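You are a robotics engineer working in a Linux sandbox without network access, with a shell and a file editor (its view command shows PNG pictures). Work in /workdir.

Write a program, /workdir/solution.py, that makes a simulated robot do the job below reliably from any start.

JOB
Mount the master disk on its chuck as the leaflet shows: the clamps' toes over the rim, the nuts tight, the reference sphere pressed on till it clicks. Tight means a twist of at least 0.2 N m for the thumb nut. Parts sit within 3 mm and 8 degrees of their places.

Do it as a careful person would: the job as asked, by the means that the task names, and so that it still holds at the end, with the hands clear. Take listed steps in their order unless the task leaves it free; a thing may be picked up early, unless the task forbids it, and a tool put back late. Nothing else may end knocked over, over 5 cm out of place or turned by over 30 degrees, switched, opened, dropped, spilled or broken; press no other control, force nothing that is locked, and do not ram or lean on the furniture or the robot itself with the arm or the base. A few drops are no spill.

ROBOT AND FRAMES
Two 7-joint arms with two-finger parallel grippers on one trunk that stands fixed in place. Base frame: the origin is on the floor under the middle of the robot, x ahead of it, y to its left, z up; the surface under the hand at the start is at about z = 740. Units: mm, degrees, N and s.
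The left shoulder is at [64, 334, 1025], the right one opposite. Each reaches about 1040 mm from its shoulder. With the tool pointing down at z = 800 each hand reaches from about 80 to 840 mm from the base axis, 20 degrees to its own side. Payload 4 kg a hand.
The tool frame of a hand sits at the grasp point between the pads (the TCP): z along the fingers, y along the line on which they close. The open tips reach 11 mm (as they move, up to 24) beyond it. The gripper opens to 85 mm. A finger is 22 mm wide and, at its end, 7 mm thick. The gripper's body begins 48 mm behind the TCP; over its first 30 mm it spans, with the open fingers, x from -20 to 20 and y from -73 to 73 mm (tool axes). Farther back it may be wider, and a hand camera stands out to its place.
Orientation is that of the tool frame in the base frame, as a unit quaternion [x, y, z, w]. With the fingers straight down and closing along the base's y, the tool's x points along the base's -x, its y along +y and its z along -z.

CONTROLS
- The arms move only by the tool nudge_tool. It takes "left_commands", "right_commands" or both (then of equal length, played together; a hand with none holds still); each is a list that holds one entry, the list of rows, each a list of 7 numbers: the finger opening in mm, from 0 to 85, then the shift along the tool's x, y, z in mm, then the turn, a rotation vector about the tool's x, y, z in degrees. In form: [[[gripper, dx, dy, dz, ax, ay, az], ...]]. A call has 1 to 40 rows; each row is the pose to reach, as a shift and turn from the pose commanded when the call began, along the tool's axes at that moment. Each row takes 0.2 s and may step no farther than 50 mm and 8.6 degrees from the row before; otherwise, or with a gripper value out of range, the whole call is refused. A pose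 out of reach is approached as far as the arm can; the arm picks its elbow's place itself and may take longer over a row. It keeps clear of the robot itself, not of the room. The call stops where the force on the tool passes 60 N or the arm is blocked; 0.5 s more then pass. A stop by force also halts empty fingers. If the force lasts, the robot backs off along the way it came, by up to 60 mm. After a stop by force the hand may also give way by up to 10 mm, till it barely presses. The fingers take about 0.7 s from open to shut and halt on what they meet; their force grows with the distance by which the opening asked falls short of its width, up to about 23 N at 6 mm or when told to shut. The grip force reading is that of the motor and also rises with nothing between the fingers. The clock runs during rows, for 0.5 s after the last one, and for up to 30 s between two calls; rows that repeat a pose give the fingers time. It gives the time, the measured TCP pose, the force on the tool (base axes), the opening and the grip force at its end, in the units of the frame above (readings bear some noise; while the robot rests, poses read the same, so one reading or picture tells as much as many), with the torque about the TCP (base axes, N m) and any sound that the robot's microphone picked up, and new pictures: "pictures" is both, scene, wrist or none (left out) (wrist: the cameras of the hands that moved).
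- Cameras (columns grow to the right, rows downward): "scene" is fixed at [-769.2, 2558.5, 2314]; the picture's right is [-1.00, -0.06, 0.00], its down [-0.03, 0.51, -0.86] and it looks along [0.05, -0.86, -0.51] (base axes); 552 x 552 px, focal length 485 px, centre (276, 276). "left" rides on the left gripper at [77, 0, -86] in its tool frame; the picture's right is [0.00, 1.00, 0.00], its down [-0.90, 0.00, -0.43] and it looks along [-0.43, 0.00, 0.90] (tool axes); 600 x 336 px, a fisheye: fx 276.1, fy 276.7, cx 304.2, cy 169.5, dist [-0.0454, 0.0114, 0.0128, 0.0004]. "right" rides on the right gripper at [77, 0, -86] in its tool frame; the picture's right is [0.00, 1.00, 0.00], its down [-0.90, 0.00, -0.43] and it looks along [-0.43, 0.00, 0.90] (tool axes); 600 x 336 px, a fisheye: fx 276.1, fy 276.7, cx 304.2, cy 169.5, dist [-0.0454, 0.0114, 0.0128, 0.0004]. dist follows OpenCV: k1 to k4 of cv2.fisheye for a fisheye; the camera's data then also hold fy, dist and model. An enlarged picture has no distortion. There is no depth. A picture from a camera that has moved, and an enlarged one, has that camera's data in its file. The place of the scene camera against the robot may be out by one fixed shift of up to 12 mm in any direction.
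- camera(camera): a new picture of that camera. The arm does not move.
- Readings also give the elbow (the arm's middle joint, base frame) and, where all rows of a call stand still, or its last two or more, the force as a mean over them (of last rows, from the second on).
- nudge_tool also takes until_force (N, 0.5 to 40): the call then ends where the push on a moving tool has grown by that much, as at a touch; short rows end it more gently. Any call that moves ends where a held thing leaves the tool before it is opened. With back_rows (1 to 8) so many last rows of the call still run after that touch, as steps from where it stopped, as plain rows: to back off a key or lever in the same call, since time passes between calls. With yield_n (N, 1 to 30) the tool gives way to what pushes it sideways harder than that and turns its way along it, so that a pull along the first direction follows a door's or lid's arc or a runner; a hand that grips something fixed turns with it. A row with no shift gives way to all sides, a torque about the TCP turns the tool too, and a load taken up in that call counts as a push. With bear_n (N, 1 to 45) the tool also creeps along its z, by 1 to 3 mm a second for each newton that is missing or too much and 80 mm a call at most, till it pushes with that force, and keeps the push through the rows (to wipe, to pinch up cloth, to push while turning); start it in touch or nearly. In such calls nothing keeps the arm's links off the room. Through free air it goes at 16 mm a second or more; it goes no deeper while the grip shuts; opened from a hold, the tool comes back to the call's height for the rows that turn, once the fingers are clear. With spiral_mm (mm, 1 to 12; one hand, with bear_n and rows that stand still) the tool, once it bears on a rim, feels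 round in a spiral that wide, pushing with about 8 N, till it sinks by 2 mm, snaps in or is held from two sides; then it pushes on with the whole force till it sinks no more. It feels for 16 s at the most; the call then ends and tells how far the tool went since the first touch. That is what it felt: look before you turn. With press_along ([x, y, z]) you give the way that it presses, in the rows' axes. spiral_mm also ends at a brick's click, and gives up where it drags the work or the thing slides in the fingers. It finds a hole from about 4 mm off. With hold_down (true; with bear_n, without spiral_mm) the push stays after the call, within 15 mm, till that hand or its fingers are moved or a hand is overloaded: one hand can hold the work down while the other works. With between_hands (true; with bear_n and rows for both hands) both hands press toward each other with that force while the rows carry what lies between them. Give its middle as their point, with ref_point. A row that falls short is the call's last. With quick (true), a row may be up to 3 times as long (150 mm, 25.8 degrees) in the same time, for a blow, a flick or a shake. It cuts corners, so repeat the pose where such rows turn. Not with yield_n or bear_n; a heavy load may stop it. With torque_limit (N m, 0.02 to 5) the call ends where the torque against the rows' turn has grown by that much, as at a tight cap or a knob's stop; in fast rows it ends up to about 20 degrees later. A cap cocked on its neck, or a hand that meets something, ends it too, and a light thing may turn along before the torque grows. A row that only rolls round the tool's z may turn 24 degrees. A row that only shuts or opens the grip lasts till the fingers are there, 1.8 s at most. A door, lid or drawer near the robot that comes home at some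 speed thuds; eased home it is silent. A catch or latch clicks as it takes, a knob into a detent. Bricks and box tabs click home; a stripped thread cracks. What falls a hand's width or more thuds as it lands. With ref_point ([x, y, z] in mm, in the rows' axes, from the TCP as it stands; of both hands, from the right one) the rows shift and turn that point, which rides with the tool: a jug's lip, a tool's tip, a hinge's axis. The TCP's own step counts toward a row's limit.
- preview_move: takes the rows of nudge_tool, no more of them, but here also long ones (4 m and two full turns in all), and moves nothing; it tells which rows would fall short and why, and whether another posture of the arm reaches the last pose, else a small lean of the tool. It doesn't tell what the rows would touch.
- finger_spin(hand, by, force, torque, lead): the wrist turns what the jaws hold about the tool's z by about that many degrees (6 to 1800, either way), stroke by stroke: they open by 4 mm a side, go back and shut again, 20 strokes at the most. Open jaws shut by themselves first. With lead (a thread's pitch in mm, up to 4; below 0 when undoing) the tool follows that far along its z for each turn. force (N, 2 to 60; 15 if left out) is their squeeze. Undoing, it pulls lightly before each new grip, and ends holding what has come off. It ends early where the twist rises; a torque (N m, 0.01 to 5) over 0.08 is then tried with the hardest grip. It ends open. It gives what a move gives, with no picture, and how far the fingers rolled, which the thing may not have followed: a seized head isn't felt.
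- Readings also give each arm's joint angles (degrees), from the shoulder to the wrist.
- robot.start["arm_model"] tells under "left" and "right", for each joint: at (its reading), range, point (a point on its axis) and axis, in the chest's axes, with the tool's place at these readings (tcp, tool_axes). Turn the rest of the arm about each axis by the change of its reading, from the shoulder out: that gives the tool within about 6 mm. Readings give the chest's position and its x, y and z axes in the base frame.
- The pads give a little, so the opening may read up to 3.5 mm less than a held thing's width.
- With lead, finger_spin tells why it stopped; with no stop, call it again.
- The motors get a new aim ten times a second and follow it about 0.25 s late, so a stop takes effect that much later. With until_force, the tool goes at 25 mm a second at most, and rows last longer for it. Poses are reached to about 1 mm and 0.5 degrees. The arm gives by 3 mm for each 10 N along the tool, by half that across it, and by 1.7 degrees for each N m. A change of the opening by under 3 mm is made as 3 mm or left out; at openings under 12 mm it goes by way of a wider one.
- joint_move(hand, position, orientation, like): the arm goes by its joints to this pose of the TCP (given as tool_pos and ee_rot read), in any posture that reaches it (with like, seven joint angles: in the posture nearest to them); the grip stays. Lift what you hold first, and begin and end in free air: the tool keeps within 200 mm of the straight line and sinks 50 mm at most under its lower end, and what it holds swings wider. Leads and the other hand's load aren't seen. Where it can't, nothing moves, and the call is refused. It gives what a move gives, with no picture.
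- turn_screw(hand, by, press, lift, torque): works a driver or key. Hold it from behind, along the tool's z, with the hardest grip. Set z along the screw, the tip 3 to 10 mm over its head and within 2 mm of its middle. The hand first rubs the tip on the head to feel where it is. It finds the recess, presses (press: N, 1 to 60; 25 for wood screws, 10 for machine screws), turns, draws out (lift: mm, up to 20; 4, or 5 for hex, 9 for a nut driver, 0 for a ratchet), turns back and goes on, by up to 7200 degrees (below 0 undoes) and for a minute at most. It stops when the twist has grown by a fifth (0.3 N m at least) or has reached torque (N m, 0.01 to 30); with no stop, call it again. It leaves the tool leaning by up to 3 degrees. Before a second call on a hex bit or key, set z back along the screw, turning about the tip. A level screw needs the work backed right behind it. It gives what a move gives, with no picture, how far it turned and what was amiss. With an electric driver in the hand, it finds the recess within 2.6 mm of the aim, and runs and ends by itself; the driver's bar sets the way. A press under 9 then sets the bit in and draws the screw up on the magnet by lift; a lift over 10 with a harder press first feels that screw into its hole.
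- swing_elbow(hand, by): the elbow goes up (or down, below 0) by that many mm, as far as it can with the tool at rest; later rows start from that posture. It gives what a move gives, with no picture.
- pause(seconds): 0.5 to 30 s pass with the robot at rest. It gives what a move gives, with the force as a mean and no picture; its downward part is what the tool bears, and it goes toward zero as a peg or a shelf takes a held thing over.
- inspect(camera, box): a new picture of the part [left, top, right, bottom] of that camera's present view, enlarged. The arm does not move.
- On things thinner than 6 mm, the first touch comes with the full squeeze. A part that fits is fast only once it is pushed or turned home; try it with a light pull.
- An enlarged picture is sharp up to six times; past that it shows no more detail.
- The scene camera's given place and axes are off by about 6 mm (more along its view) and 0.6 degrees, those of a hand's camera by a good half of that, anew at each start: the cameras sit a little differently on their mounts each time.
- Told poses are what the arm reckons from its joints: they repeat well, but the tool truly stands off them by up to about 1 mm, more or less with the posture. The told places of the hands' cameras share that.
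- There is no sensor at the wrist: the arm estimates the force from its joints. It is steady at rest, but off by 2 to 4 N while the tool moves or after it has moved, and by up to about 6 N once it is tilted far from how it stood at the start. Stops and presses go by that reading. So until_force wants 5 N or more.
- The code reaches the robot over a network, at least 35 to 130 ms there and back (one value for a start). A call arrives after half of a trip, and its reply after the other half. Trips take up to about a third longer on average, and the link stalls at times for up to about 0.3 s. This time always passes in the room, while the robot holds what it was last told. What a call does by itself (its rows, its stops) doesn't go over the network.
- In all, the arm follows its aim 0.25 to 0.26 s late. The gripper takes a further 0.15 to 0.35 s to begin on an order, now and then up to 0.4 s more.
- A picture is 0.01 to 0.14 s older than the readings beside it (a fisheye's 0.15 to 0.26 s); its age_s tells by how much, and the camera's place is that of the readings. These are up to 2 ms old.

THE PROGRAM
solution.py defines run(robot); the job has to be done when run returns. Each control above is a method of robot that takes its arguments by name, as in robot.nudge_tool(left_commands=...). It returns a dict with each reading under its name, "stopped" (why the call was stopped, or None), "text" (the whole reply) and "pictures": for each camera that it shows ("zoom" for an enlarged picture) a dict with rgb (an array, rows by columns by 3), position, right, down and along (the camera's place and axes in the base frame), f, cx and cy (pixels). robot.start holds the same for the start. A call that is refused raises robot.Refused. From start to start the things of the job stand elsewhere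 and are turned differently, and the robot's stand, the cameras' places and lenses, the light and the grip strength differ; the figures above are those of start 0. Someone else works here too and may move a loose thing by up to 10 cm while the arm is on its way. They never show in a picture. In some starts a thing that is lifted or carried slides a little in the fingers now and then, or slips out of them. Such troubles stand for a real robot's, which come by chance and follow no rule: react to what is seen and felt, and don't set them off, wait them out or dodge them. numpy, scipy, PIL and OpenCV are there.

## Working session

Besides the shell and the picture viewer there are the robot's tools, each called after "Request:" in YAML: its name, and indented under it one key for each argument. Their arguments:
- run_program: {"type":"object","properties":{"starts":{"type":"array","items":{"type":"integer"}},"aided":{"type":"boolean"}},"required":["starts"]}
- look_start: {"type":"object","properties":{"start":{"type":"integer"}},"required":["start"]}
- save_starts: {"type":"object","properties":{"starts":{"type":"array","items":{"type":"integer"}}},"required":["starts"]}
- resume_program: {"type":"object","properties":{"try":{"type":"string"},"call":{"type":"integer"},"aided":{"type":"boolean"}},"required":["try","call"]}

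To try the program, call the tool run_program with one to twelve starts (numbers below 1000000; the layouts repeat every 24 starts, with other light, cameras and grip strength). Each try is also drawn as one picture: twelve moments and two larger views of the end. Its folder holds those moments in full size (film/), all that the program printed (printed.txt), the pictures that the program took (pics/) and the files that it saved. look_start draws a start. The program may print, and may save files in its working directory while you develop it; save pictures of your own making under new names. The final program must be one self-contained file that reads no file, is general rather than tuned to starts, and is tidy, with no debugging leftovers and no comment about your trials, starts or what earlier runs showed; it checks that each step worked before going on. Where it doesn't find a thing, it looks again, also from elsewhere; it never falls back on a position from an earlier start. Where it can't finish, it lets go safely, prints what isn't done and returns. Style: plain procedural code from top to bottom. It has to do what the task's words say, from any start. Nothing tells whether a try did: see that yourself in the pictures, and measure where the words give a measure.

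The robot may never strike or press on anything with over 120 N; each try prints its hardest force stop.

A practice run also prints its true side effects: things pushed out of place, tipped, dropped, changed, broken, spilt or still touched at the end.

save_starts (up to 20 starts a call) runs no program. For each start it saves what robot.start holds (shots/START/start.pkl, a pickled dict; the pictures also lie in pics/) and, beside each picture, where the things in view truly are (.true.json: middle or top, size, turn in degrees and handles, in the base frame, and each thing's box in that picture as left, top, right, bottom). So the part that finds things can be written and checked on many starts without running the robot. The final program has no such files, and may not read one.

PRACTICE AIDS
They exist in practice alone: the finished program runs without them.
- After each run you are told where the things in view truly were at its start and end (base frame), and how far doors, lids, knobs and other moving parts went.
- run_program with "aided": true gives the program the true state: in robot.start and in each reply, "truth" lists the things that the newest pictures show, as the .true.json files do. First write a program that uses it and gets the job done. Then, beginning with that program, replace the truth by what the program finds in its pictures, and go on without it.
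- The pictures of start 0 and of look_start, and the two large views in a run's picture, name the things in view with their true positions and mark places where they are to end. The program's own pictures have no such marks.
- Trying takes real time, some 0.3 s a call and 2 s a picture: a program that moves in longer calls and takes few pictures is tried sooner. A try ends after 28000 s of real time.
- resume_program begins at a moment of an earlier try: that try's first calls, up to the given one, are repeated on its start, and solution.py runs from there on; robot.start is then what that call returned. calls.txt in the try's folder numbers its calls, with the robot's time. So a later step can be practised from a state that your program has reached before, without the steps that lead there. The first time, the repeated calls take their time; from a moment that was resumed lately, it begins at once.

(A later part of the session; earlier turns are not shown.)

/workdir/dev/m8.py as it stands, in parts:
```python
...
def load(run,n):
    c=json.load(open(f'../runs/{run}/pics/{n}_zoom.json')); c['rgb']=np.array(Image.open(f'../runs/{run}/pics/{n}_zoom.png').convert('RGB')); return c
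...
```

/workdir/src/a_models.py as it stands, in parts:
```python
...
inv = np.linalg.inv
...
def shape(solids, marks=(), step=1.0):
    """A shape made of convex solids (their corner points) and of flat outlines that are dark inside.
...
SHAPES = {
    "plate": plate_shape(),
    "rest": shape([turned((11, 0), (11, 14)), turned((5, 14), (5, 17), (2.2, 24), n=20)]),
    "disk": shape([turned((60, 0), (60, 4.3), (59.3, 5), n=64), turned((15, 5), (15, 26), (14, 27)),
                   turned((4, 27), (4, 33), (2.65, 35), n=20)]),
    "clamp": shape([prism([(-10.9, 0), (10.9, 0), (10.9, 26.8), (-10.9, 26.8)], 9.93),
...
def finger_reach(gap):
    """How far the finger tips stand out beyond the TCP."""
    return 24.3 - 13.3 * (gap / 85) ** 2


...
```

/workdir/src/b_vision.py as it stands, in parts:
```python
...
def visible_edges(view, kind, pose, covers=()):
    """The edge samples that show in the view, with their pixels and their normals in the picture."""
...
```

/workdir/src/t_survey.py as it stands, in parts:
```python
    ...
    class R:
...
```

```bash
cd /workdir; cat src/a_models.py src/b_vision.py
```

```text
"""Mounts the master disk on its chuck in the leaflet's order: three rests on the pins, the disk on
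the rests, three toe clamps on the studs, three thumb nuts, and the reference sphere on the hub.

The right hand does the work. Parts are found by their colour in a survey of the bench, and measured
by fitting the edges of their shapes to enlarged pictures. Poses are 4 x 4 matrices in the base
frame; a part's origin is the middle of its bore at its foot. Units: mm, degrees, N.
"""
import cv2
import numpy as np
from scipy.spatial import ConvexHull
from scipy.spatial.transform import Rotation

BENCH = 740.0                            # nominal height of the bench
SHOULDER = np.array([64.0, -334.0])
AREA = (250, 930, -860, -50)             # x and y limits of the search
CELL = 2.0                               # side of a cell of the survey maps
CLEAR = 74.0                             # height over the bench at which things pass over each other
WORK_BOX = [164, 20, 444, 300]           # the part of the hand's picture that holds grip and goal
TIGHT = 0.32                             # twist for the nuts, N m
inv = np.linalg.inv


# ---------------------------------------------------------------- geometry

def frame(xyz=(0, 0, 0), turn=(0, 0, 0)):
    pose = np.eye(4)
    pose[:3, :3] = Rotation.from_rotvec(turn, degrees=True).as_matrix()
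    pose[:3, 3] = xyz
    return pose


def spin(angle):
    return frame(turn=(0, 0, angle))


def apply(pose, points):
    return np.asarray(points, float) @ pose[:3, :3].T + pose[:3, 3]


def turn_of(pose):
    return Rotation.from_matrix(pose[:3, :3]).as_rotvec(degrees=True)


def heading(vector):
    return np.degrees(np.arctan2(vector[1], vector[0]))


def lean(pose):
    """Angle between a pose's z axis and the vertical."""
    return np.degrees(np.arccos(np.clip(pose[2, 2], -1, 1)))


def at(pose, xyz):
    """The same orientation at another place."""
    out = pose.copy()
    out[:3, 3] = xyz
    return out


def raised(pose, by):
    return frame((0, 0, by)) @ pose


def downward(xyz, yaw, pitch=0.0):
    """Tool pose with the fingers down. At yaw 0 the camera is on the robot's side; a positive pitch
    raises the camera's side."""
    return frame(xyz, (0, 0, yaw)) @ frame(turn=(0, 180 - pitch, 0))


# ---------------------------------------------------------------- shapes

def ring(radius, z, n=32):
    a = np.arange(n) * 2 * np.pi / n
    radius *= 1 + (np.pi / n) ** 2 / 3
    return np.c_[radius * np.cos(a), radius * np.sin(a), np.full(n, float(z))]


def turned(*profile, n=32):
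    return np.vstack([ring(radius, z, n) for radius, z in profile])


def prism(section, half_width):
    return np.array([(x, y, z) for x, z in section for y in (-half_width, half_width)], float)


def shape(solids, marks=(), step=1.0):
    """A shape made of convex solids (their corner points) and of flat outlines that are dark inside.
    Each edge sample holds: point, direction, both faces' normals, is a crease, is a mark, weight."""
    samples, planes = [], []

    def add_edge(a, b, normal_1, normal_2, crease, mark):
        length = np.linalg.norm(b - a)
        count = max(1, round(length / step))
        for t in (np.arange(count) + 0.5) / count:
            samples.append([*(a + t * (b - a)), *((b - a) / length), *normal_1, *normal_2,
                            crease, mark, min(1, length / count / step)])

    for corners in solids:
        hull = ConvexHull(corners)
        planes.append(np.unique(hull.equations.round(5), axis=0))
        normals = hull.equations[:, :3]
        for i, (facet, neighbours) in enumerate(zip(hull.simplices, hull.neighbors)):
            for k, j in enumerate(neighbours):
                cosine = normals[i] @ normals[j]
                if j > i and cosine < 0.99999:
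                    add_edge(*corners[np.delete(facet, k)], normals[i], normals[j], cosine < 0.85, False)
    for outline in marks:
        for a, b in zip(outline, np.roll(outline, -1, 0)):
            add_edge(a, b, (0, 0, 1), (0, 0, 1), True, True)
    return {"edges": np.array(samples), "planes": planes, "solids": solids, "corners": np.vstack(solids)}


PINS = [spin(60 + 120 * k) @ frame((65.5, 0, 15)) for k in range(3)]
STUDS = [spin(120 * k) @ frame((81, 0, 15)) for k in range(3)]


def plate_shape():
    solids = [turned((100, 0), (100, 14), (99, 15), n=64)]
    rail = ((10.4, 0), (10.4, 2.5), (11.7, 5), (14.4, 5), (14.4, 0))
    for pin, stud in zip(PINS, STUDS):
        solids.append(apply(pin, turned((3.95, 0), (3.95, 7.5), (2.65, 9), n=16)))
        solids.append(apply(stud, turned((2.95, 0), (2.95, 34), (1.95, 35), n=16)))
        for side in (1, -1):
            solids.append(apply(stud, [(x, side * y, z) for x in (-9, 9) for y, z in rail]))
    grooves = [ring(r + 0.45 * side, 15.3, 60)[::side] for r in (19.95, 39.9) for side in (1, -1)]
    return shape(solids, grooves, step=1.5)


def ball(radius, z):
    return turned(*[(radius * np.cos(a), z + radius * np.sin(a)) for a in np.radians(range(-80, 81, 16))], n=20)


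SHAPES = {
    "plate": plate_shape(),
    "rest": shape([turned((11, 0), (11, 14)), turned((5, 14), (5, 17), (2.2, 24), n=20)]),
    "disk": shape([turned((60, 0), (60, 4.3), (59.3, 5), n=64), turned((15, 5), (15, 26), (14, 27)),
                   turned((4, 27), (4, 33), (2.65, 35), n=20)]),
    "clamp": shape([prism([(-10.9, 0), (10.9, 0), (10.9, 26.8), (-10.9, 26.8)], 9.93),
                    prism([(-10.9, 19), (-28, 19), (-28, 22), (-23, 26.9), (-10.9, 26.9)], 8)],
                   [ring(3.55, 26.9, 20)]),
    "nut": shape([turned((13.1, 5), (13.1, 14.3), (12.45, 15)), turned((8, 0), (8, 5), n=24)],
                 [ring(3.28, 15, 20)]),
    "sphere": shape([turned((11, 0), (11, 14), (4, 19)), turned((4, 19), (4, 30), n=20), ball(8, 30)]),
}

# For each part: width in the grip, height of the finger tips over its foot, depth to which its
# pin enters it, and the middle of its coloured body.
PARTS = {
    "rest": {"width": 22, "tips": 3.0, "entry": 9, "body": (0, 0, 8)},
    "disk": {"width": 30, "tips": 8.5, "entry": 10, "body": (0, 0, 5)},
    "clamp": {"width": 20, "tips": 8.5, "entry": 35, "body": (-3, 0, 15)},
    "nut": {"width": 26, "tips": 3.5, "entry": 8, "body": (0, 0, 9)},
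    "sphere": {"width": 22, "tips": 3.0, "entry": 8, "body": (0, 0, 8)},
}


def finger_reach(gap):
    """How far the finger tips stand out beyond the TCP."""
    return 24.3 - 13.3 * (gap / 85) ** 2


def gripper_shape(gap):
    tip, y = finger_reach(gap), gap / 2
    pad = [(x, y + dy, z) for x in (-11.5, 11.5) for dy in (-0.3, 7.5) for z in (tip - 36, tip + 0.5)]
    links = [(side * x, yy, z) for side in (1, -1) for x, yy, z in (
        (12, y + 3, tip - 6), (12, y + 15, tip - 6), (20, y + 1, tip - 38), (20, y + 42, tip - 34),
        (21, 9, -50), (21, 76, -50))]
    return shape([np.array(solid) * (1, side, 1) for solid in (pad, links) for side in (1, -1)], step=50)


# ---------------------------------------------------------------- measuring in pictures
# A view is a picture's data, with "tool" (the tool's pose), "eye" (the camera's pose) and "covers"
# (shapes and poses of what hides other things in it).

def project(view, points):
    x, y, z = np.moveaxis((points - view["eye"][:3, 3]) @ view["eye"][:3, :3], -1, 0)
    if view.get("model") == "fisheye":
        r = np.hypot(x, y)
        angle = np.arctan2(r, z)
        scale = angle * np.polyval([*view["dist"][::-1], 1], angle ** 2) / np.maximum(r, 1e-9)
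    else:
        scale = 1 / np.maximum(z, 1e-3)
    return np.stack([view["cx"] + view["f"] * x * scale,
                     view["cy"] + view.get("fy", view["f"]) * y * scale], -1) - 0.5


def sample(image, pixels):
    pixels = np.clip(pixels, -9, 9999).astype(np.float32)
    return cv2.remap(image, pixels[..., 0], pixels[..., 1], cv2.INTER_LINEAR, borderMode=cv2.BORDER_REPLICATE)


def hidden(points, eye, thing):
    """Which points the thing's solids hide from the eye (all in the thing's frame)."""
    out = np.zeros(len(points), bool)
    for planes in thing["planes"]:
        start = points @ planes[:, :3].T + planes[:, 3] + 0.12
        slope = (eye - points) @ planes[:, :3].T
        t = -start / np.where(abs(slope) < 1e-9, 1e-9, slope)
        out |= np.where(slope < 0, t, 0).max(1).clip(0) < np.where(slope >= 0, t, 1).min(1).clip(None, 1)
    return out


def visible_edges(view, kind, pose, covers=()):
    """The edge samples that show in the view, with their pixels and their normals in the picture."""
    edges, eye = SHAPES[kind]["edges"], view["eye"][:3, 3]
    own_eye = apply(inv(pose), eye)
    front_1 = ((own_eye - edges[:, :3]) * edges[:, 6:9]).sum(1) > 0
    front_2 = ((own_eye - edges[:, :3]) * edges[:, 9:12]).sum(1) > 0
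    edges = edges[(front_1 != front_2) | (front_1 & (edges[:, 12] > 0))]
    pixels = project(view, apply(pose, edges[:, :3]))
    edges = edges[((pixels > 5) & (pixels < np.array(view["rgb"].shape[1::-1]) - 6)).all(1)]
    for thing, place in [(SHAPES[kind], pose), *view["covers"], *covers]:
        edges = edges[~hidden(apply(inv(place) @ pose, edges[:, :3]), apply(inv(place), eye), thing)]
    pixels = project(view, apply(pose, edges[:, :3]))
    along = project(view, apply(pose, edges[:, :3] + 0.1 * edges[:, 3:6])) - pixels
    along /= np.linalg.norm(along, axis=1, keepdims=True) + 1e-12
    return edges, pixels, np.c_[along[:, 1], -along[:, 0]]


def tones(view, blur):
    """The picture blurred, on a scale on which dark and bright edges count alike."""
    key = ("tones", blur)
    if key not in view:
        rgb = view["rgb"].astype(np.float32)
        view[key] = np.sqrt(cv2.GaussianBlur(rgb * (130 / max(np.percentile(rgb, 70), 40)), (0, 0), blur) + 8)
    return view[key]


def match_edges(view, kind, pose, reach, covers=()):
    """Seeks the picture's edge across each visible edge sample, within reach pixels.
    Gives the samples' points, the pixels found, the normals, the weights and the weights' possible sum."""
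    edges, pixels, normals = visible_edges(view, kind, pose, covers)
    if len(edges) == 0:
        return edges[:, :3], pixels, normals, np.zeros(0), 0.0
    steps = np.arange(-reach - 2, reach + 2.01, 0.5)
    across = pixels[:, None] + steps[:, None] * normals[:, None]
    along = normals[:, None, ::-1] * (-1, 1)
    profile = np.mean([sample(tones(view, 0.8), across + k * along) for k in range(-2, 3)], 0)
    slope = profile[:, 4:] - profile[:, :-4]
    strength = np.where(edges[:, 13:14] > 0, 1.7 * slope.mean(2).clip(0), np.linalg.norm(slope, axis=2))
    peaks = (strength[:, 1:-1] >= strength[:, :-2]) & (strength[:, 1:-1] > strength[:, 2:])
    best = (peaks * np.sqrt(strength[:, 1:-1]) * np.exp(-0.5 * (steps[3:-3] / reach) ** 2)).argmax(1)
    before, top, after = (strength[np.arange(len(best)), best + k] for k in range(3))
    offset = steps[best + 3] + 0.25 * ((before - after) / np.minimum(before - 2 * top + after, -1e-9)).clip(-1, 1)
    weights = peaks.any(1) * edges[:, 14] * ((top - 0.2) / 0.5).clip(0, 1)
    return edges[:, :3], pixels + offset[:, None] * normals, normals, weights, edges[:, 14].sum()


def misfit(view, pose, matches):
    points, pixels, normals = matches[:3]
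    return ((project(view, apply(pose, points)) - pixels) * normals).sum(1)


def adjust(errors, weights, x, spread, scale):
    """Robust least squares on errors(x), with a prior of the given spread about x = 0."""
    error = errors(x)
    slopes = np.array([(errors(x + 1e-3 * e) - error) / 1e-3 for e in np.eye(len(x))]).T
    prior, step = np.diag(1 / np.square(spread)), np.zeros(len(x))
    for _ in range(5):
        left = error + slopes @ step
        w = weights / (1 + (left / scale) ** 2) ** 2 / (4 * scale) ** 2
        step -= np.linalg.solve(slopes.T @ (slopes * w[:, None]) + prior, slopes.T @ (w * left) + prior @ (x + step))
    return x + step


def refine(view, kind, guess, spread, covers=(), axes=np.eye(3), reaches=(8, 5, 3, 2, 2)):
    """Fits a shape's pose to the view. spread tells how far it may shift along and turn about the axes.
    Gives the pose and its support: the share of its visible edges that the picture bears out."""
    def pose(x):
        return at(frame(turn=axes @ x[3:]) @ guess, guess[:3, 3] + axes @ x[:3])

    x = np.zeros(6)
    for reach in reaches:
        matches = match_edges(view, kind, pose(x), reach, covers)
        if matches[4] < 20:
            return guess, 0.0
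        x = adjust(lambda y: misfit(view, pose(y), matches), matches[3], x, spread, 0.35 * reach)
    return pose(x), float(matches[3] @ (abs(misfit(view, pose(x), matches)) < 1.2) / matches[4])


def search(view, kind, guesses, span, step, covers=(), axes=np.eye(3)):
    """Slides each guessed pose along the first two axes; gives each one's best place, the best first."""
    grid = np.arange(-span, span + 0.01, step)
    shifts = np.array([(a, b, 0) for a in grid for b in grid]) @ axes.T
    pixel = np.linalg.norm(guesses[0][:3, 3] - view["eye"][:3, 3]) / view["f"]
    blur = round(max(1.0, 0.45 * step / pixel), 1)
    dy, dx = np.gradient(tones(view, blur) * (2.5 * blur), axis=(0, 1))
    tensor = np.dstack([(dx * dx).sum(2), (dy * dy).sum(2), 2 * (dx * dy).sum(2)])
    tensor /= (tensor[..., 0] + tensor[..., 1] + 1.0)[..., None]
    found = []
    for guess in guesses:
        edges, _, normals = visible_edges(view, kind, guess, covers)
        if len(edges) < 10:
            continue
        some = slice(None, None, 1 + len(edges) // 500)
        (nx, ny), weights = normals[some].T, edges[some, 14]
        t = sample(tensor, project(view, apply(guess, edges[some, :3]) + shifts[:, None]))
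        scores = ((t[..., 0] - t[..., 1]) * (nx * nx - ny * ny) + 2 * t[..., 2] * nx * ny) @ weights
        found.append((scores.max() / np.sqrt(weights.sum() * len(weights)), frame(shifts[scores.argmax()]) @ guess))
    return [pose for _, pose in sorted(found, key=lambda entry: -entry[0])]


def best_fit(view, kind, guesses, spread, **options):
    fits = [refine(view, kind, guess, spread, **options) for guess in guesses]
    return max(fits, key=lambda fit: fit[1], default=(None, 0.0))
```

```bash
cd /workdir; cat src/c_arm.py src/d_survey.py src/t_survey.py
```

```text
# ---------------------------------------------------------------- the arm
# The state s holds the robot, its last reply, the camera's mount and what is known of the parts.

def call(s, control, **arguments):
    s["reply"] = getattr(s["robot"], control)(**arguments)
    return s["reply"]


def tool_pose(s, hand="right"):
    reply = s["reply"]
    return frame(reply[hand + "_tool_pos"], Rotation.from_quat(reply[hand + "_ee_rot"]).as_rotvec(degrees=True))


def bearing(point):
    return heading(np.asarray(point)[:2] - SHOULDER)


def yaw_of(pose, near=None):
    """A tool pose's yaw, counted on through the wrist's range: within half a turn of the middle of that."""
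    near = bearing(pose[:3, 3]) + 180 if near is None else near
    return near + (heading(pose[:3, 1]) - 90 - near + 180) % 360 - 180


def present_yaw(s):
    pose = tool_pose(s)
    return yaw_of(pose, bearing(pose[:3, 3]) + 180 + s["reply"]["right_joint angles"][6])


def move(s, goal, step=35.0, yaw=None, **options):
    """Moves the tool in a straight line, in rows of at most step mm. Without a yaw it turns the short way.
    Gives the reason of a stop, or None."""
    start, yaw_0 = tool_pose(s), present_yaw(s)
    yaw_1 = yaw_of(goal, yaw_0 if yaw is None else yaw)
    shift = goal[:3, 3] - start[:3, 3]
    tilt = turn_of(inv(spin(-yaw_0) @ start) @ spin(-yaw_1) @ goal)
    count = int(max(1, np.ceil(np.linalg.norm(shift) / step), np.ceil((abs(yaw_1 - yaw_0) + np.linalg.norm(tilt)) / 7.5)))
    path = [at(spin(t * (yaw_1 - yaw_0)) @ start @ frame(turn=t * tilt), start[:3, 3] + t * shift)
            for t in np.arange(count + 1) / count]
    per_call = 20 if abs(yaw_1 - yaw_0) > 150 else 40
    for first in range(0, count, per_call):
        steps = [inv(path[first]) @ pose for pose in path[first + 1:first + 1 + per_call]]
        rows = [[s["gap"], *pose[:3, 3].tolist(), *turn_of(pose).tolist()] for pose in steps]
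        stopped = call(s, "nudge_tool", right_commands=[rows], **options)["stopped"]
        if stopped:
            return stopped
    return None


def settle(s, goal, within=0.45):
    """Corrects what friction in the joints leaves of a move."""
    for _ in range(4):
        if np.linalg.norm((goal - tool_pose(s))[:2, 3]) < within or move(s, goal):
            return


def set_gap(s, gap):
    s["gap"] = float(gap)
    call(s, "nudge_tool", right_commands=[[[s["gap"], 0, 0, 0, 0, 0, 0]] * 3])


def lowest_point(s, pose):
    """Height of the lowest point of the fingers and what they hold, with the tool at this pose."""
    reach = finger_reach(s["reply"]["right_finger_gap"])
    heights = apply(pose, [(-11, 0, reach), (11, 0, reach)])[:, 2]
    if s["held"]:
        heights = np.r_[heights, apply(pose @ s["grip"], SHAPES[s["held"]]["corners"])[:, 2]]
    return heights.min()


def rise(s):
    """Lifts the tool till it passes over everything on the bench."""
    pose = tool_pose(s)
    missing = s["bench"] + CLEAR - lowest_point(s, pose)
    return move(s, raised(pose, missing), step=15) if missing > 2 else None


def travel(s, goal):
    """Goes to a pose over the things on the bench. The wrist turns on the robot's side of the way,
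    where the camera cannot swing into the leaflet. Gives the reason of a stop, or None."""
    stopped = rise(s)
    start, yaw = tool_pose(s), yaw_of(goal)
    over = raised(goal, max(0, s["bench"] + CLEAR - lowest_point(s, goal)))
    way = [(over, yaw)]
    limit = s["plate"][0, 3] + 60 if s["plate"] is not None else np.inf
    if abs(yaw - present_yaw(s)) > 25 and max(start[0, 3], goal[0, 3]) > limit:
        place = min(start[:3, 3], over[:3, 3], key=lambda p: p[0])
        place = (min(place[0], limit), place[1], max(start[2, 3], over[2, 3]))
        way = [(at(start, place), None), (at(over, place), yaw), (over, yaw)]
    if over[2, 3] > goal[2, 3]:
        way.append((goal, yaw))
    for pose, pose_yaw in way:
        stopped = stopped or move(s, pose, yaw=pose_yaw)
    if not stopped and np.linalg.norm((goal - tool_pose(s))[:3, 3]) > 8:
        return "out of reach"
    return stopped


def look(s, box=WORK_BOX):
    """A view from the resting hand: enlarged, or the whole picture without a box."""
    call(s, "pause", seconds=0.5)
    robot, tool = s["robot"], tool_pose(s)
    picture = robot.inspect(camera="right", box=box)["pictures"]["zoom"] if box else \
        robot.camera(camera="right")["pictures"]["right"]
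    return dict(picture, tool=tool, eye=tool @ s["mount"],
                covers=[(gripper_shape(s["reply"]["right_finger_gap"]), tool)])


def viewpoint(s, point, distance, yaw, pitch=0.0):
    """Tool pose that has the point in the upper part of the picture, clear of the fingers."""
    pose = downward((0, 0, 0), yaw, pitch)
    eye = pose @ s["mount"] @ frame(turn=(13, 0, 0))
    return at(pose, point - distance * eye[:3, 2] - eye[:3, 3])


# ---------------------------------------------------------------- finding the things

def survey(s, shift=0.0):
    """Takes whole pictures of the bench from six places."""
    set_gap(s, 85)
    s["survey"] = []
    for x, y, pitch in ((390, -600, 0), (540, -600, 5), (660, -600, 18),
                        (660, -330, 18), (540, -330, 5), (410, -330, 0)):
        place = (x, y + shift, BENCH + 310)
        travel(s, downward(place, bearing(place) + 20, pitch))
        s["survey"].append(look(s, None))


def colours(view):
    """How much each pixel has each part's colour, and how much it differs from the bare bench (0 to 1)."""
    rgb = cv2.GaussianBlur(view["rgb"].astype(np.float32), (0, 0), 0.8)
    height, width = rgb.shape[:2]
    bench = np.median(rgb[:height // 2, width // 5:-width // 5], (0, 1))
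    logs = np.log(rgb / bench + 0.1)
    red, blue, light = logs[..., 0] - logs[..., 1], logs[..., 2] - logs[..., 1], logs.max(2)
    gold = ((-blue - 0.12) / 0.2).clip(0, 1) * ((0.6 - red) / 0.2).clip(0, 1)
    maps = {"plate": ((blue - red - 0.02) / 0.08).clip(0, 1) * ((light + 0.6) / 0.2).clip(0, 1),
            "rest": ((-light - 0.25) / 0.35).clip(0, 1) * ((0.9 - abs(blue - red)) / 0.3).clip(0, 1),
            "disk": gold, "nut": gold,
            "clamp": ((blue - red - 0.55) / 0.35).clip(0, 1),
            "sphere": ((red - 0.3) / 0.3).clip(0, 1)}
    rough = np.linalg.norm(np.gradient(logs, axis=(0, 1)), axis=0).max(2)
    maps["clutter"] = np.max([*maps.values(), ((rough - 0.04) / 0.06).clip(0, 1)], 0)
    return {name: values.astype(np.float32) for name, values in maps.items()}


def cells():
    """The bench points that the maps' cells stand for."""
    return np.stack(np.meshgrid(np.arange(AREA[0], AREA[1], CELL), np.arange(AREA[2], AREA[3], CELL), indexing="ij"), -1)


def bench_maps(s, height):
    """Maps of the colours in a level plane. A cell counts only as far as all pictures agree on it,
    which leaves out the drawings on the leaflet."""
    points = np.dstack([cells(), np.full(cells().shape[:2], height)])
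    maps, seen = {}, 0
    for view in s["survey"]:
        view["eye"] = view["tool"] @ s["mount"]
        pixels = project(view, points)
        shown = (pixels[..., 1] > 1) & (pixels[..., 1] < view["cy"] + 20) & \
            (np.linalg.norm(pixels - (view["cx"], view["cy"]), axis=2) < 0.98 * view["f"])
        seen = seen + shown
        for name, values in colours(view).items():
            maps[name] = np.minimum(maps.get(name, 1), np.where(shown, sample(values, pixels), 1))
    return {name: (values * (seen >= 2)).astype(np.float32) for name, values in maps.items()}


def candidates(s, kind):
    """Places where the survey shows a blot of the part's colour and size, the likeliest first."""
    inner, outer = {"plate": (95, 125), "disk": (57, 75), "clamp": (11, 34), "sphere": (8, 24)}.get(kind, (10, 24))
    radius = np.hypot(*np.mgrid[-outer:outer + 1:CELL, -outer:outer + 1:CELL])
    core, halo = radius <= inner, (radius > (inner + outer) / 2) & (radius <= outer)
    fill = cv2.filter2D(s["maps"][kind], -1, (core / core.sum() - halo / halo.sum()).astype(np.float32),
                        borderType=cv2.BORDER_CONSTANT)
    grid, places = cells(), []
    while fill.max() > 0.3 and len(places) < 8:
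        places.append(grid[np.unravel_index(fill.argmax(), fill.shape)])
        fill[np.linalg.norm(grid - places[-1], axis=2) < outer] = 0
    return places


def wipe(s, place, radius, names):
    near = np.linalg.norm(cells() - place[:2], axis=2) < radius
    for name in names:
        s["maps"][name][near] = 0


def fit_plate(s, view, centre, covers=()):
    """The plate's pose from a rough centre, in any of its three like turns, and its support."""
    guesses = [frame((*centre, s["bench"] + dz)) for dz in range(-16, 17, 4)]
    round_fit, _ = best_fit(view, "plate", search(view, "plate", guesses, 30, 2.5, covers)[:2],
                            (9, 9, 9, 0.5, 0.5, 0.01), covers=covers, reaches=(10, 6, 4, 2))
    if round_fit is None:
        return None, 0.0
    turns = search(view, "plate", [round_fit @ spin(a) for a in np.arange(0, 120, 1.5)], 0, 1.5, covers)
    return best_fit(view, "plate", turns[:2], (3, 3, 3, 0.5, 0.5, 2), covers=covers, reaches=(4, 3, 2, 2))


def calibrate(s, centre):
    """Looks at the plate from all round, and solves for its pose and the camera's true mount.
    Gives False where there is no plate."""
    sights = []
    for turn, distance, pitch in ((25, 240, 25), (25, 250, 0), (115, 290, 0), (205, 240, 0), (295, 250, 0)):
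        point = np.r_[centre, BENCH + 15]
        travel(s, viewpoint(s, point, distance, bearing(point) + turn, pitch))
        view = look(s, [164, 0, 444, 250])
        pose, support = fit_plate(s, view, centre)
        if support > 0.45:
            sights.append((view, pose, match_edges(view, "plate", pose, 2)))
            centre = pose[:2, 3]
        elif not sights:
            return False
    if len(sights) < 4:
        return False
    first = frame((*centre, BENCH), (0, 0, heading(sights[0][1][:3, 0])))
    likes = [spin(120 * round(heading((inv(first) @ pose)[:3, 0]) / 120)) for _, pose, _ in sights]

    def unpack(x):
        plate = frame(x[:3]) @ first @ spin(x[3])
        return plate, [frame(part[:3], part[3:]) for part in x[4:].reshape(-1, 6)]

    def errors(x):
        plate, (mount, *arm_errors) = unpack(x)
        return np.concatenate([misfit(dict(view, eye=view["tool"] @ off @ mount @ s["mount"]), plate @ like, matches)
                               for (view, _, matches), like, off in zip(sights, likes, arm_errors)])

    spread = np.r_[9, 9, 0.5, 3, 5, 5, 5, 0.6, 0.6, 0.6, np.tile([0.25] * 3 + [0.08] * 3, len(sights))]
    x, weights = np.zeros(len(spread)), np.concatenate([matches[3] for _, _, matches in sights])
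    for scale in (30, 10, 3, 1, 0.6, 0.6):
        x = adjust(errors, weights, x, spread, scale)
    if np.median(abs(errors(x))) > 0.8:
        return False
    s["plate"], (mount, *_) = unpack(x)
    s["mount"], s["bench"] = mount @ s["mount"], s["plate"][2, 3]
    return True


def begin(robot):
    """The state at the start, with the camera's mount as it is told."""
    s = {"robot": robot, "reply": robot.start, "gap": 85.0, "bench": BENCH, "plate": None,
         "held": None, "grip": None, "mounted": []}
    told = robot.start["pictures"]["right"]
    axes = Rotation.from_matrix(np.c_[told["right"], told["down"], told["along"]])
    s["mount"] = inv(tool_pose(s)) @ frame(told["position"], axes.as_rotvec(degrees=True))
    return s


def park_left_hand(s):
    pose = tool_pose(s, "left")
    shift = apply(inv(pose), (420, 260, BENCH + 330))
    rows = [[85.0, *(shift * k / 12).tolist(), 0, 0, 0] for k in range(1, 13)]
    call(s, "nudge_tool", left_commands=[rows])


def find_plate(s):
    for shift in (0, 60):
        survey(s, shift)
        s["maps"] = bench_maps(s, BENCH + 15)
        for centre in candidates(s, "plate")[:3]:
            if calibrate(s, centre):
                return True
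    return False


import pickle,time
def run(robot):
    s=begin(robot); m0=s['mount'].copy()
    park_left_hand(s)
    log=[]
    global look
    look0=look
    def look(s,box=WORK_BOX):
        v=look0(s,box); log.append({k:v[k] for k in v if k!='covers'}|{'gap':s['reply']['right_finger_gap'],'q':s['reply']['right_joint angles']}); return v
    truth={}
    class R:
        start=robot.start
        def __getattr__(self,n):
            def f(**k):
                o=getattr(robot,n)(**k)
                for t in o.get('truth') or []: truth[(t['name'],tuple(t['centre']))]=t
                if o['stopped']: print('STOP',n,o['stopped'])
                return o
            return f
    s['robot']=R()
    t=time.time()
    ok=find_plate(s)
    print(ok,time.time()-t,None if not ok else (s['plate'][:3,3].round(2),heading(s['plate'][:3,0])),(s['mount']-m0)[:3,3].round(2))
    pickle.dump(dict(log=log,m0=m0,mount=s['mount'],plate=s['plate'],truth=list(truth.values())),open('log.pkl','wb'))
```

```bash
cd /workdir; cat > dev/c1.py <<'E'
import pickle,numpy as np
from scipy.spatial.transform import Rotation as R
np.set_printoptions(precision=2,suppress=True)
cal=pickle.load(open('dev/cal.pkl','rb'))
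L=pickle.load(open('runs/010_start1/log.pkl','rb'))
for k,v in cal.items():
    print(k, np.array(v)[:3,3] if np.array(v).shape==(4,4) else v)
print('m0',L['m0'][:3,3],'mount',L['mount'][:3,3])
d=np.linalg.inv(cal[(1,'tool')])@L['mount']
print(d[:3,3],R.from_matrix(d[:3,:3]).as_rotvec(degrees=True))
for v in L['log']:
    T=v['tool']; ax=np.c_[v['right'],v['down'],v['along']]
    E=np.eye(4);E[:3,:3]=ax;E[:3,3]=v['position']
    M=np.linalg.inv(T)@E
    print(T[:3,3],M[:3,3],R.from_matrix((np.linalg.inv(L['m0'])@M)[:3,:3]).as_rotvec(degrees=True),v['f'],v['cx'],v['cy'])
E
python3 dev/c1.py; cat dev/m7.py; cat dev/core.py | head -80
```

```text
(1, 'tool') [ 77.38  -1.53 -79.93]
(1, 'cam') [ 77.41  -1.56 -79.84]
(3, 'tool') [ 81.5    0.09 -91.67]
(3, 'cam') [ 81.52   0.05 -91.67]
(5, 'tool') [ 77.75  -0.6  -86.8 ]
(5, 'cam') [ 77.75  -0.67 -86.8 ]
m0 [ 76.3   -0.37 -84.7 ] mount [ 75.67  -1.25 -81.98]
[ 0.28  2.42 -1.11] [ 0.46 -0.07 -0.04]
[ 390.2 -600.1 1049.9] [ 76.32  -0.   -85.05] [ 0.   -0.05 -0.04] 276.1 304.2 169.5
[ 539.7 -600.1 1050.3] [ 76.75  -0.02 -85.11] [-0.09 -0.17 -0.02] 276.1 304.2 169.5
[ 659.8 -600.7 1050.2] [ 76.66  -0.   -85.29] [ 0.05 -0.2   0.03] 276.1 304.2 169.5
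[ 660.6 -329.5 1049.4] [ 76.72  -0.39 -85.41] [ 0.06 -0.07 -0.08] 276.1 304.2 169.5
[ 540.7 -330.  1050.3] [ 76.57  -0.55 -85.36] [-0.   -0.05 -0.07] 276.1 304.2 169.5
[ 409.9 -329.9 1050. ] [ 76.5   -0.72 -85.13] [-0.05 -0.03 -0.  ] 276.1 304.2 169.5
[ 557.7 -454.4  900.9] [ 77.07  -0.39 -85.14] [-0.04 -0.07 -0.01] 445.6 300.4 406.2
[ 618.6 -438.7  914.5] [ 76.16  -0.14 -85.2 ] [ 0.01 -0.16  0.01] 445.6 300.4 406.2
[ 595.4 -429.7  953.6] [ 77.26  -0.34 -85.38] [-0.03 -0.12 -0.03] 445.6 300.4 406.2
[ 574.4 -448.7  904.4] [ 77.     0.47 -85.29] [ 0.03 -0.22 -0.12] 445.6 300.4 406.2
[ 602.9 -466.3  914. ] [ 76.42   0.12 -85.51] [ 0.09 -0.11 -0.08] 445.6 300.4 406.2
from pf import *
cal=pickle.load(open('cal.pkl','rb'))
ims=[]
for s in (1,3,5):
    log=pickle.load(open(f'../runs/009_start{s}/log.pkl','rb'))
    row=[]
    for l in (log[0],log[2],log[3]):
        g=l['gap']; tip=24.3-13.3*(g/85)**2
        f=shape([box(-11,11,g/2,g/2+7.5,tip-37.5,tip),box(-11,11,-g/2-7.5,-g/2,tip-37.5,tip)])
        c=dict(l['cam']); c['rgb']=(255*(c['rgb']/255.)**0.6).astype(np.uint8)
        row.append(draw(c,cal[s,'tool'],[(f,np.eye(4),())]))
    ims.append(np.hstack(row))
Image.fromarray(np.vstack(ims[:2])).save('../pics/m0.png')
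import numpy as np, cv2
from scipy.spatial import ConvexHull
from scipy.spatial.transform import Rotation as Rot
from scipy.optimize import least_squares
from scipy.ndimage import gaussian_filter1d

def frame(xyz=(0,0,0), rotvec=(0,0,0)):
    T=np.eye(4); T[:3,:3]=Rot.from_rotvec(rotvec,degrees=True).as_matrix(); T[:3,3]=xyz
    return T
def apply(T,P): return np.asarray(P,float)@T[:3,:3].T+T[:3,3]
def ring(r,z,n=40):
    a=np.arange(n)*2*np.pi/n
    return np.c_[r*np.cos(a),r*np.sin(a),np.full(n,float(z))]
def turned(*profile,n=40): return np.vstack([ring(r,z,n) for r,z in profile])
def prism(section,y0,y1): return np.array([(x,y,z) for x,z in section for y in (y0,y1)],float)
def box(x0,x1,y0,y1,z0,z1): return prism([(x0,z0),(x0,z1),(x1,z0),(x1,z1)],y0,y1)

def shape(solids,marks=(),step=1.0):
    rows=[];planes=[]
    def add(a,b,n1,n2,sharp,signed):
        L=np.linalg.norm(b-a); n=max(1,round(L/step))
        for t in (np.arange(n)+.5)/n: rows.append([*(a+t*(b-a)),*((b-a)/L),*n1,*n2,sharp,signed,min(1,L/n/step)])
    for P in solids:
        h=ConvexHull(P); planes.append(np.unique(h.equations.round(5),axis=0)); N=h.equations[:,:3]
        for i,(tri,nb) in enumerate(zip(h.simplices,h.neighbors)):
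            for k,j in enumerate(nb):
                if j>i and N[i]@N[j]<0.99999:
                    a,b=P[np.delete(tri,k)]; add(a,b,N[i],N[j],N[i]@N[j]<0.9,0)
    for P in marks:
        for a,b in zip(P,np.roll(P,-1,0)): add(a,b,(0,0,1),(0,0,1),1,1)
    return dict(edges=np.array(rows),planes=planes,points=np.vstack(solids),solids=solids)
def hidden(P,eye,planes):
    out=np.zeros(len(P),bool)
    for eq in planes:
        a=P@eq[:,:3].T+eq[:,3]+0.12; b=(eye@eq[:,:3].T+eq[:,3]+0.12)-a
        t=-a/np.where(abs(b)<1e-9,1e-9,b)
        out|=np.where(b<0,t,0).max(1).clip(0)<np.where(b>=0,t,1).min(1).clip(None,1)
    return out
def visible(sh,T,eye,blockers=()):
    E=sh['edges']; e=apply(np.linalg.inv(T),eye); v=e-E[:,:3]
    f1=(v*E[:,6:9]).sum(1)>0; f2=(v*E[:,9:12]).sum(1)>0
    E=E[(f1!=f2)|(f1&f2&(E[:,12]>0))]
    E=E[~hidden(E[:,:3],e,sh['planes'])]
    for b,Tb in blockers:
        I=np.linalg.inv(Tb); E=E[~hidden(apply(I@T,E[:,:3]),apply(I,eye),b['planes'])]
    return E
def told(cam):
    T=np.eye(4); T[:3,:3]=Rot.from_matrix(np.c_[cam['right'],cam['down'],cam['along']]).as_matrix(); T[:3,3]=cam['position']; return T
def pix(cam,Tc,P):
    x,y,z=((np.atleast_2d(P)-Tc[:3,3])@Tc[:3,:3]).T
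    if cam.get('model')=='fisheye':
        r=np.hypot(x,y); th=np.arctan2(r,z); k=cam['dist']
        s=th*(1+k[0]*th**2+k[1]*th**4+k[2]*th**6+k[3]*th**8)/np.maximum(r,1e-9)
        return np.c_[cam['cx']+cam['f']*x*s,cam['cy']+cam['fy']*y*s]-0.5
    return np.c_[cam['cx']+cam['f']*x/z,cam['cy']+cam['f']*y/z]-0.5
def back(cam,Tc,uv,z):
    d=Tc[:3,:3]@[(uv[0]+.5-cam['cx'])/cam['f'],(uv[1]+.5-cam['cy'])/cam['f'],1]
    return Tc[:3,3]+d*(z-Tc[2,3])/d[2]
def normals(cam,Tc,T,E):
    u=pix(cam,Tc,apply(T,E[:,:3])); t=pix(cam,Tc,apply(T,E[:,:3]+0.1*E[:,3:6]))-u
    t/=np.linalg.norm(t,axis=1,keepdims=True)+1e-12
    return u,np.c_[t[:,1],-t[:,0]]
def response(cam,u,n,signed,reach):
    if 'img' not in cam: cam['img']=np.sqrt(cv2.GaussianBlur(cam['rgb'].astype(np.float32),(0,0),0.8)+8)
    s=np.arange(-reach-1,reach+1.01,0.5); t=np.c_[-n[:,1],n[:,0]]; prof=0
    for k in (-2,-1,0,1,2):
        q=(u[:,None]+s[None,:,None]*n[:,None]+k*t[:,None]).astype(np.float32)
        prof=prof+cv2.remap(cam['img'],q[...,0],q[...,1],cv2.INTER_LINEAR,borderMode=cv2.BORDER_REPLICATE)/5
    g=prof[:,4:]-prof[:,:-4]
    return s[2:-2],np.where(signed[:,None]>0,-g.mean(2).clip(None,0)*1.7,np.linalg.norm(g,axis=2))
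def match(cam,Tc,T,E,reach):
    u,n=normals(cam,Tc,T,E); h,w=cam['rgb'].shape[:2]
    ok=(u>4).all(1)&(u[:,0]<w-5)&(u[:,1]<h-5); E,u,n=E[ok],u[ok],n[ok]
    if not len(E): return E,u,n,np.zeros(0)
    s,g=response(cam,u,n,E[:,13],reach+1)
    peak=(g[:,1:-1]>=g[:,:-2])&(g[:,1:-1]>g[:,2:])
    sc=peak*np.sqrt(g[:,1:-1])*np.exp(-.5*(s[1:-1]/reach)**2)
    k=sc.argmax(1)+1; i=np.arange(len(k)); a,b,c=g[i,k-1],g[i,k],g[i,k+1]
    off=s[k]+0.25*((a-c)/np.minimum(a-2*b+c,-1e-9)).clip(-1,1)
    wt=peak.any(1)*E[:,14]*((b-0.15)/0.7).clip(0,1)
```

```bash
cd /workdir; cat > dev/viz.py <<'E'
import os; os.environ['OMP_NUM_THREADS']='1'
import sys,pickle,glob,numpy as np,cv2
from PIL import Image
np.set_printoptions(precision=2,suppress=True,linewidth=160)
for f in sorted(glob.glob('/workdir/src/[a-r]_*.py')): exec(compile(open(f).read(),f,'exec'))
def draw(view,items,scale=1,gamma=0.7,covers=()):
    im=(255*(view['rgb']/255.)**gamma).astype(np.uint8)
    im=cv2.resize(im,None,fx=scale,fy=scale,interpolation=cv2.INTER_CUBIC)
    cols=[(255,0,0),(0,255,0),(255,0,255),(0,255,255),(255,255,0)]
    for i,(kind,pose) in enumerate(items):
        if pose is None: continue
        e,p,n=visible_edges(view,kind,pose,covers)
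        for u in (p+0.5)*scale-0.5:
            cv2.circle(im,(int(round(u[0]*16)),int(round(u[1]*16))),8,cols[i%5],-1,cv2.LINE_AA,4)
    return im
def fingers(gap):
    tip=finger_reach(gap)
    return shape([np.array([(x,s*(gap/2+dy),z) for x in(-11,11) for dy in (0,6.6) for z in (tip-34.5,tip)]) for s in (1,-1)],step=1.0)
E
cat > dev/c2.py <<'E'
exec(open('/workdir/dev/viz.py').read())
cal=pickle.load(open('dev/cal.pkl','rb'))
L=pickle.load(open('runs/010_start1/log.pkl','rb'))
rows=[]
for v in (L['log'][7],L['log'][9]):
    row=[]
    for m in (L['mount'],cal[1,'tool']):
        w=dict(v,eye=v['tool']@m,covers=[]); SHAPES['f']=fingers(v['gap'])
        row.append(draw(w,[('f',v['tool']),('plate',L['plate'])]))
    rows.append(np.hstack(row))
Image.fromarray(np.vstack(rows)).save('pics/m0.png')
print([ (t['name'],t['centre']) for t in L['truth'] if 'plate' in t['name'] or 'chuck' in t['name']])
E
python3 dev/c2.py
```

```text
[('chuck plate', [598.0, -443.0, 765.0])]
```

View /workdir/pics/m0.png

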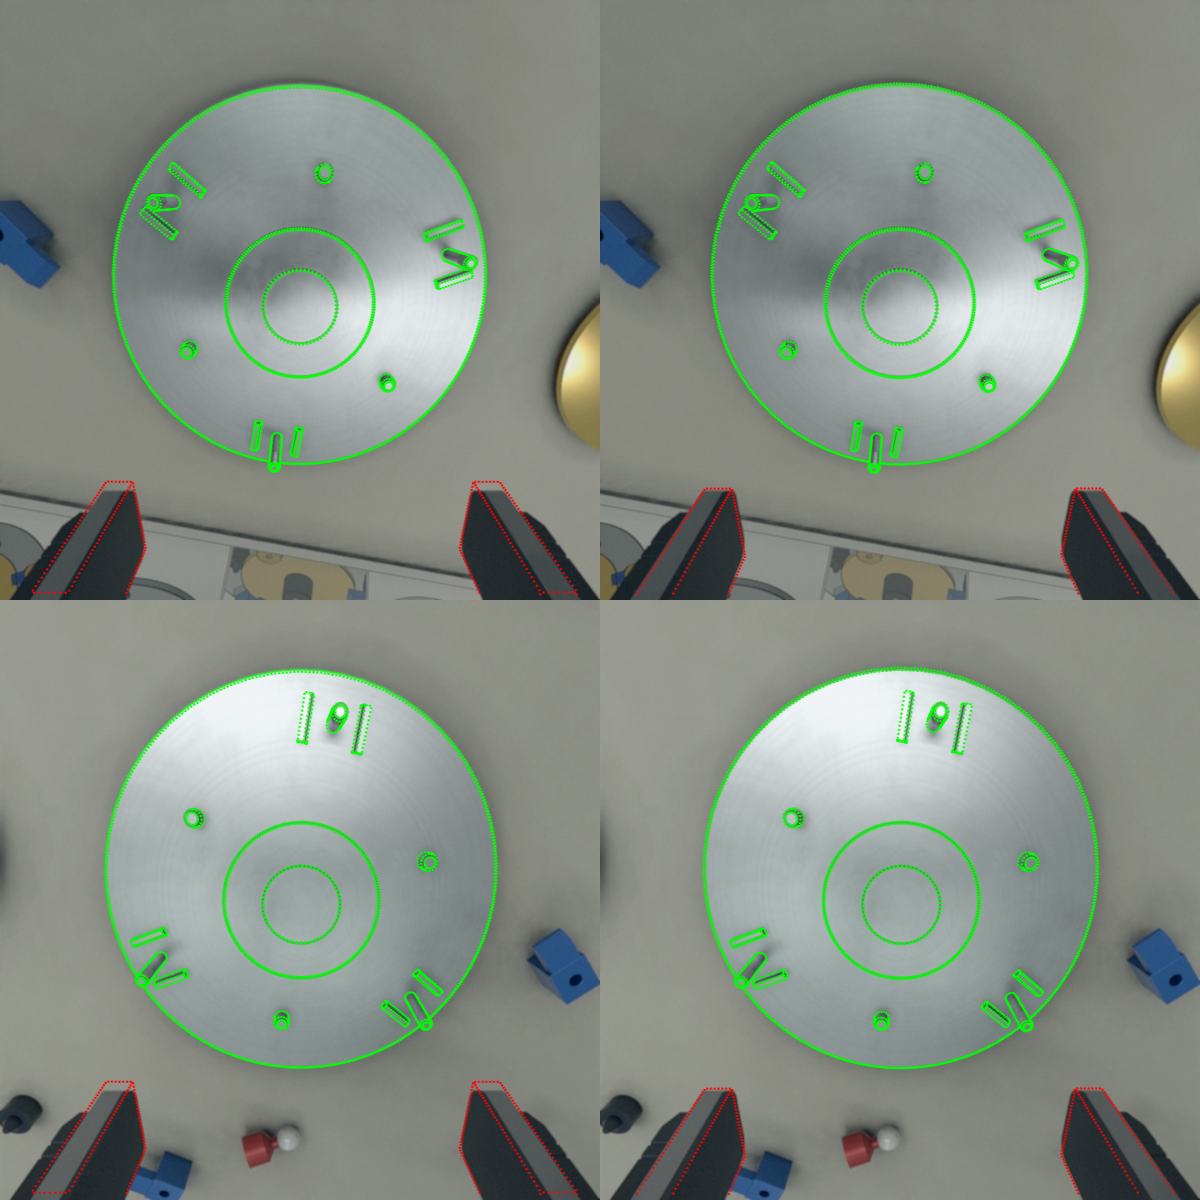

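```bash
cd /workdir; cat > dev/c3.py <<'E'
exec(open('/workdir/dev/viz.py').read())
cal=pickle.load(open('dev/cal.pkl','rb'))
L=pickle.load(open('runs/010_start1/log.pkl','rb'))
rows=[]
for v in (L['log'][8],):
    w=dict(v,eye=v['tool']@cal[1,'tool'],covers=[]); SHAPES['f']=fingers(v['gap'])
    a=draw(w,[('f',v['tool'])],scale=4,gamma=0.5)[1880:,:720]
    b=draw(w,[],scale=4,gamma=0.5)[1880:,:720]
    rows.append(np.hstack([a,b]))
Image.fromarray(np.vstack(rows)).save('pics/m0.png')
print([v['gap'] for v in L['log']])
E
python3 dev/c3.py
```

```text
[85.3, 85.3, 85.3, 85.3, 85.3, 85.3, 85.3, 85.3, 85.3, 85.3, 85.3]
```

View /workdir/pics/m0.png

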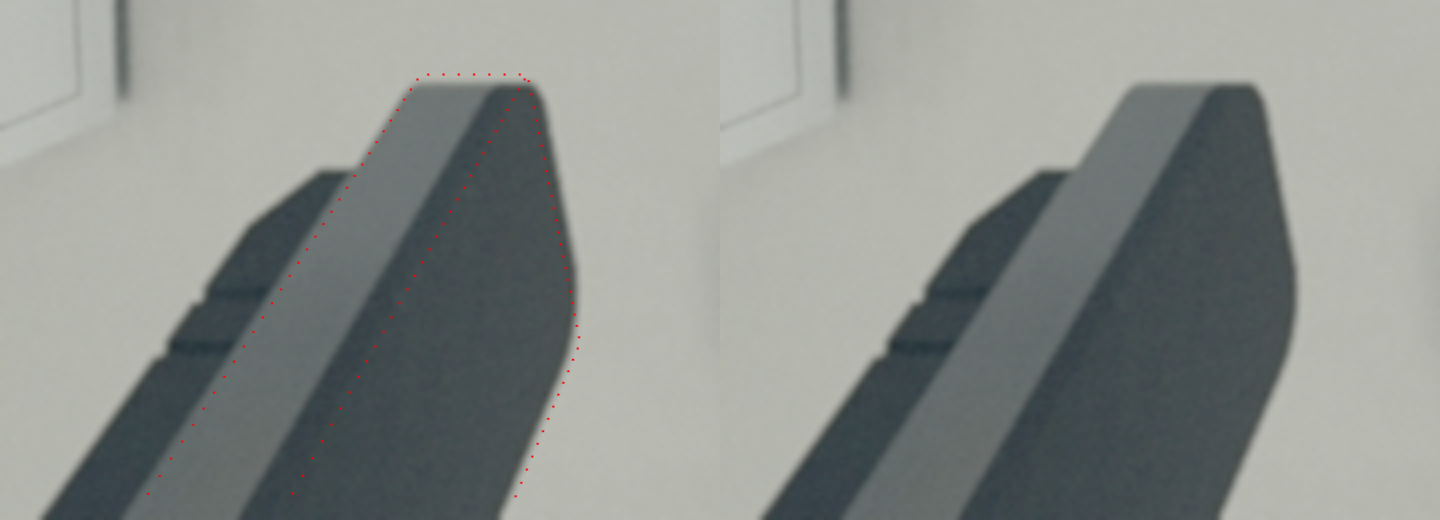

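```bash
cd /workdir; cat ex1.py; cat dev/m6.py; python3 - <<'E'
import pickle,numpy as np
np.set_printoptions(precision=1,suppress=True)
log=pickle.load(open('runs/009_start1/log.pkl','rb'))
for l in log: print(l.keys(), l['gap'], l['cam']['f'], l['cam']['cx'], l['cam']['cy'], l['cam']['rgb'].shape, np.array(l['T'])[:3,3] if 'T' in l else None)
E
```

```text
import pickle
def run(robot):
    a=Arm(robot)
    log=[]
    th=robot.start['truth']
    things=th if isinstance(th,list) else th
    C=[np.array(t['centre']) for t in things if t['name']=='chuck plate'][0]; C[2]=750
    def snap(box,tag):
        o=robot.pause(seconds=0.5)
        z=robot.inspect(camera='right',box=box)
        log.append(dict(tag=tag,pos=o['right_tool_pos'],quat=o['right_ee_rot'],gap=o['right_finger_gap'],cam=z['pictures']['zoom'],C=C,truth=z.get('truth')))
    a.go([330,-700,950],down(0))
    for g,h in ((85,150),(60,115),(40,85),(22,60)):
        o=a.go(a.p,g=g,hold=5)
        snap([304-h,max(0,336-2*h) if h>85 else 240-h,304+h,336 if h>85 else 240+h],'finger')
    for yaw,dist in ((0,240),(90,240),(180,240),(270,240),(180,300),(0,300)):
        p,R=view_pose(C,dist,yaw,0,-15)
        a.go(p,R,g=85,hold=2)
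        snap([304-135,0,304+135,240],'plate')
    pickle.dump(log,open('log.pkl','wb'))
from m3 import *
def plate3():
    S=[turned((100,0),(100,14),(99,15),n=64)]
    for k in range(3):
        S.append(apply(rz(120*k+60)@frame((65.5,0,0)),turned((3.95,15),(3.95,22.5),(2.65,24),n=16)))
        S.append(apply(rz(120*k)@frame((81,0,0)),turned((2.95,15),(2.95,49),(1.95,50),n=16)))
        for s in (1,-1):
            S.append(apply(rz(120*k),np.array([(x,s*y,z) for x in (72,90) for y,z in ((10.4,15),(10.4,17.5),(11.7,20),(14.4,20),(14.4,15))])))
    w=.5
    return shape(S,[ring(19.97+w,15.3,60),ring(19.97-w,15.3,60)[::-1],ring(39.95+w,15.3,90),ring(39.95-w,15.3,90)[::-1]],step=2)
if __name__=='__main__':
  out={}
  for s,yaw in ((1,-87),(3,-83),(5,-82)):
    log=pickle.load(open(f'../runs/009_start{s}/log.pkl','rb'))
    L=log[4:]; C=L[0]['C']
    Xs=[np.linalg.inv(pose(l))@told(l['cam']) for l in L]
    X0=frame(np.mean([X[:3,3] for X in Xs],0),Rot.from_matrix([X[:3,:3] for X in Xs]).mean().as_rotvec(degrees=True))
    sh=plate3()
    for mode in ('tool','cam'):
        base=[pose(l) if mode=='tool' else told(l['cam'])@np.linalg.inv(X0) for l in L]
        def poses(x):
            X=dT(x[:6])@X0; T=frame([C[0]+x[6],C[1]+x[7],740+x[8]],(0,0,yaw+90+x[9]))
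            return [(b@dT(x[10+6*i:16+6*i])@X,T) for i,b in enumerate(base)]
        sig=np.array([3]*3+[.5]*3+[3,3,.3,5]+([.3]*3+[.1]*3)*len(L))
        x,M,R=bundle([(l['cam'],sh) for l in L],poses,np.zeros(len(sig)),sig,[14,10,6,4,2,2,1.5])
        print(mode,x[:10],x[10:].reshape(-1,6).std(0))
        out[s,mode]=dT(x[:6])@X0
  pickle.dump(out,open('cal.pkl','wb'))
dict_keys(['tag', 'pos', 'quat', 'gap', 'cam', 'C', 'truth']) 85.3 410.6 300.3 258.4 (600, 600, 3) None
dict_keys(['tag', 'pos', 'quat', 'gap', 'cam', 'C', 'truth']) 60.3 570.0 300.5 154.7 (600, 600, 3) None
dict_keys(['tag', 'pos', 'quat', 'gap', 'cam', 'C', 'truth']) 40.0 819.2 300.6 48.2 (600, 600, 3) None
dict_keys(['tag', 'pos', 'quat', 'gap', 'cam', 'C', 'truth']) 22.1 1227.7 300.7 -46.6 (600, 600, 3) None
dict_keys(['tag', 'pos', 'quat', 'gap', 'cam', 'C', 'truth']) 85.3 466.5 300.4 420.5 (600, 600, 3) None
dict_keys(['tag', 'pos', 'quat', 'gap', 'cam', 'C', 'truth']) 85.3 466.5 300.4 420.5 (600, 600, 3) None
dict_keys(['tag', 'pos', 'quat', 'gap', 'cam', 'C', 'truth']) 85.3 466.5 300.4 420.5 (600, 600, 3) None
dict_keys(['tag', 'pos', 'quat', 'gap', 'cam', 'C', 'truth']) 85.3 466.5 300.4 420.5 (600, 600, 3) None
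dict_keys(['tag', 'pos', 'quat', 'gap', 'cam', 'C', 'truth']) 85.3 466.5 300.4 420.5 (600, 600, 3) None
dict_keys(['tag', 'pos', 'quat', 'gap', 'cam', 'C', 'truth']) 85.3 466.5 300.4 420.5 (600, 600, 3) None
```

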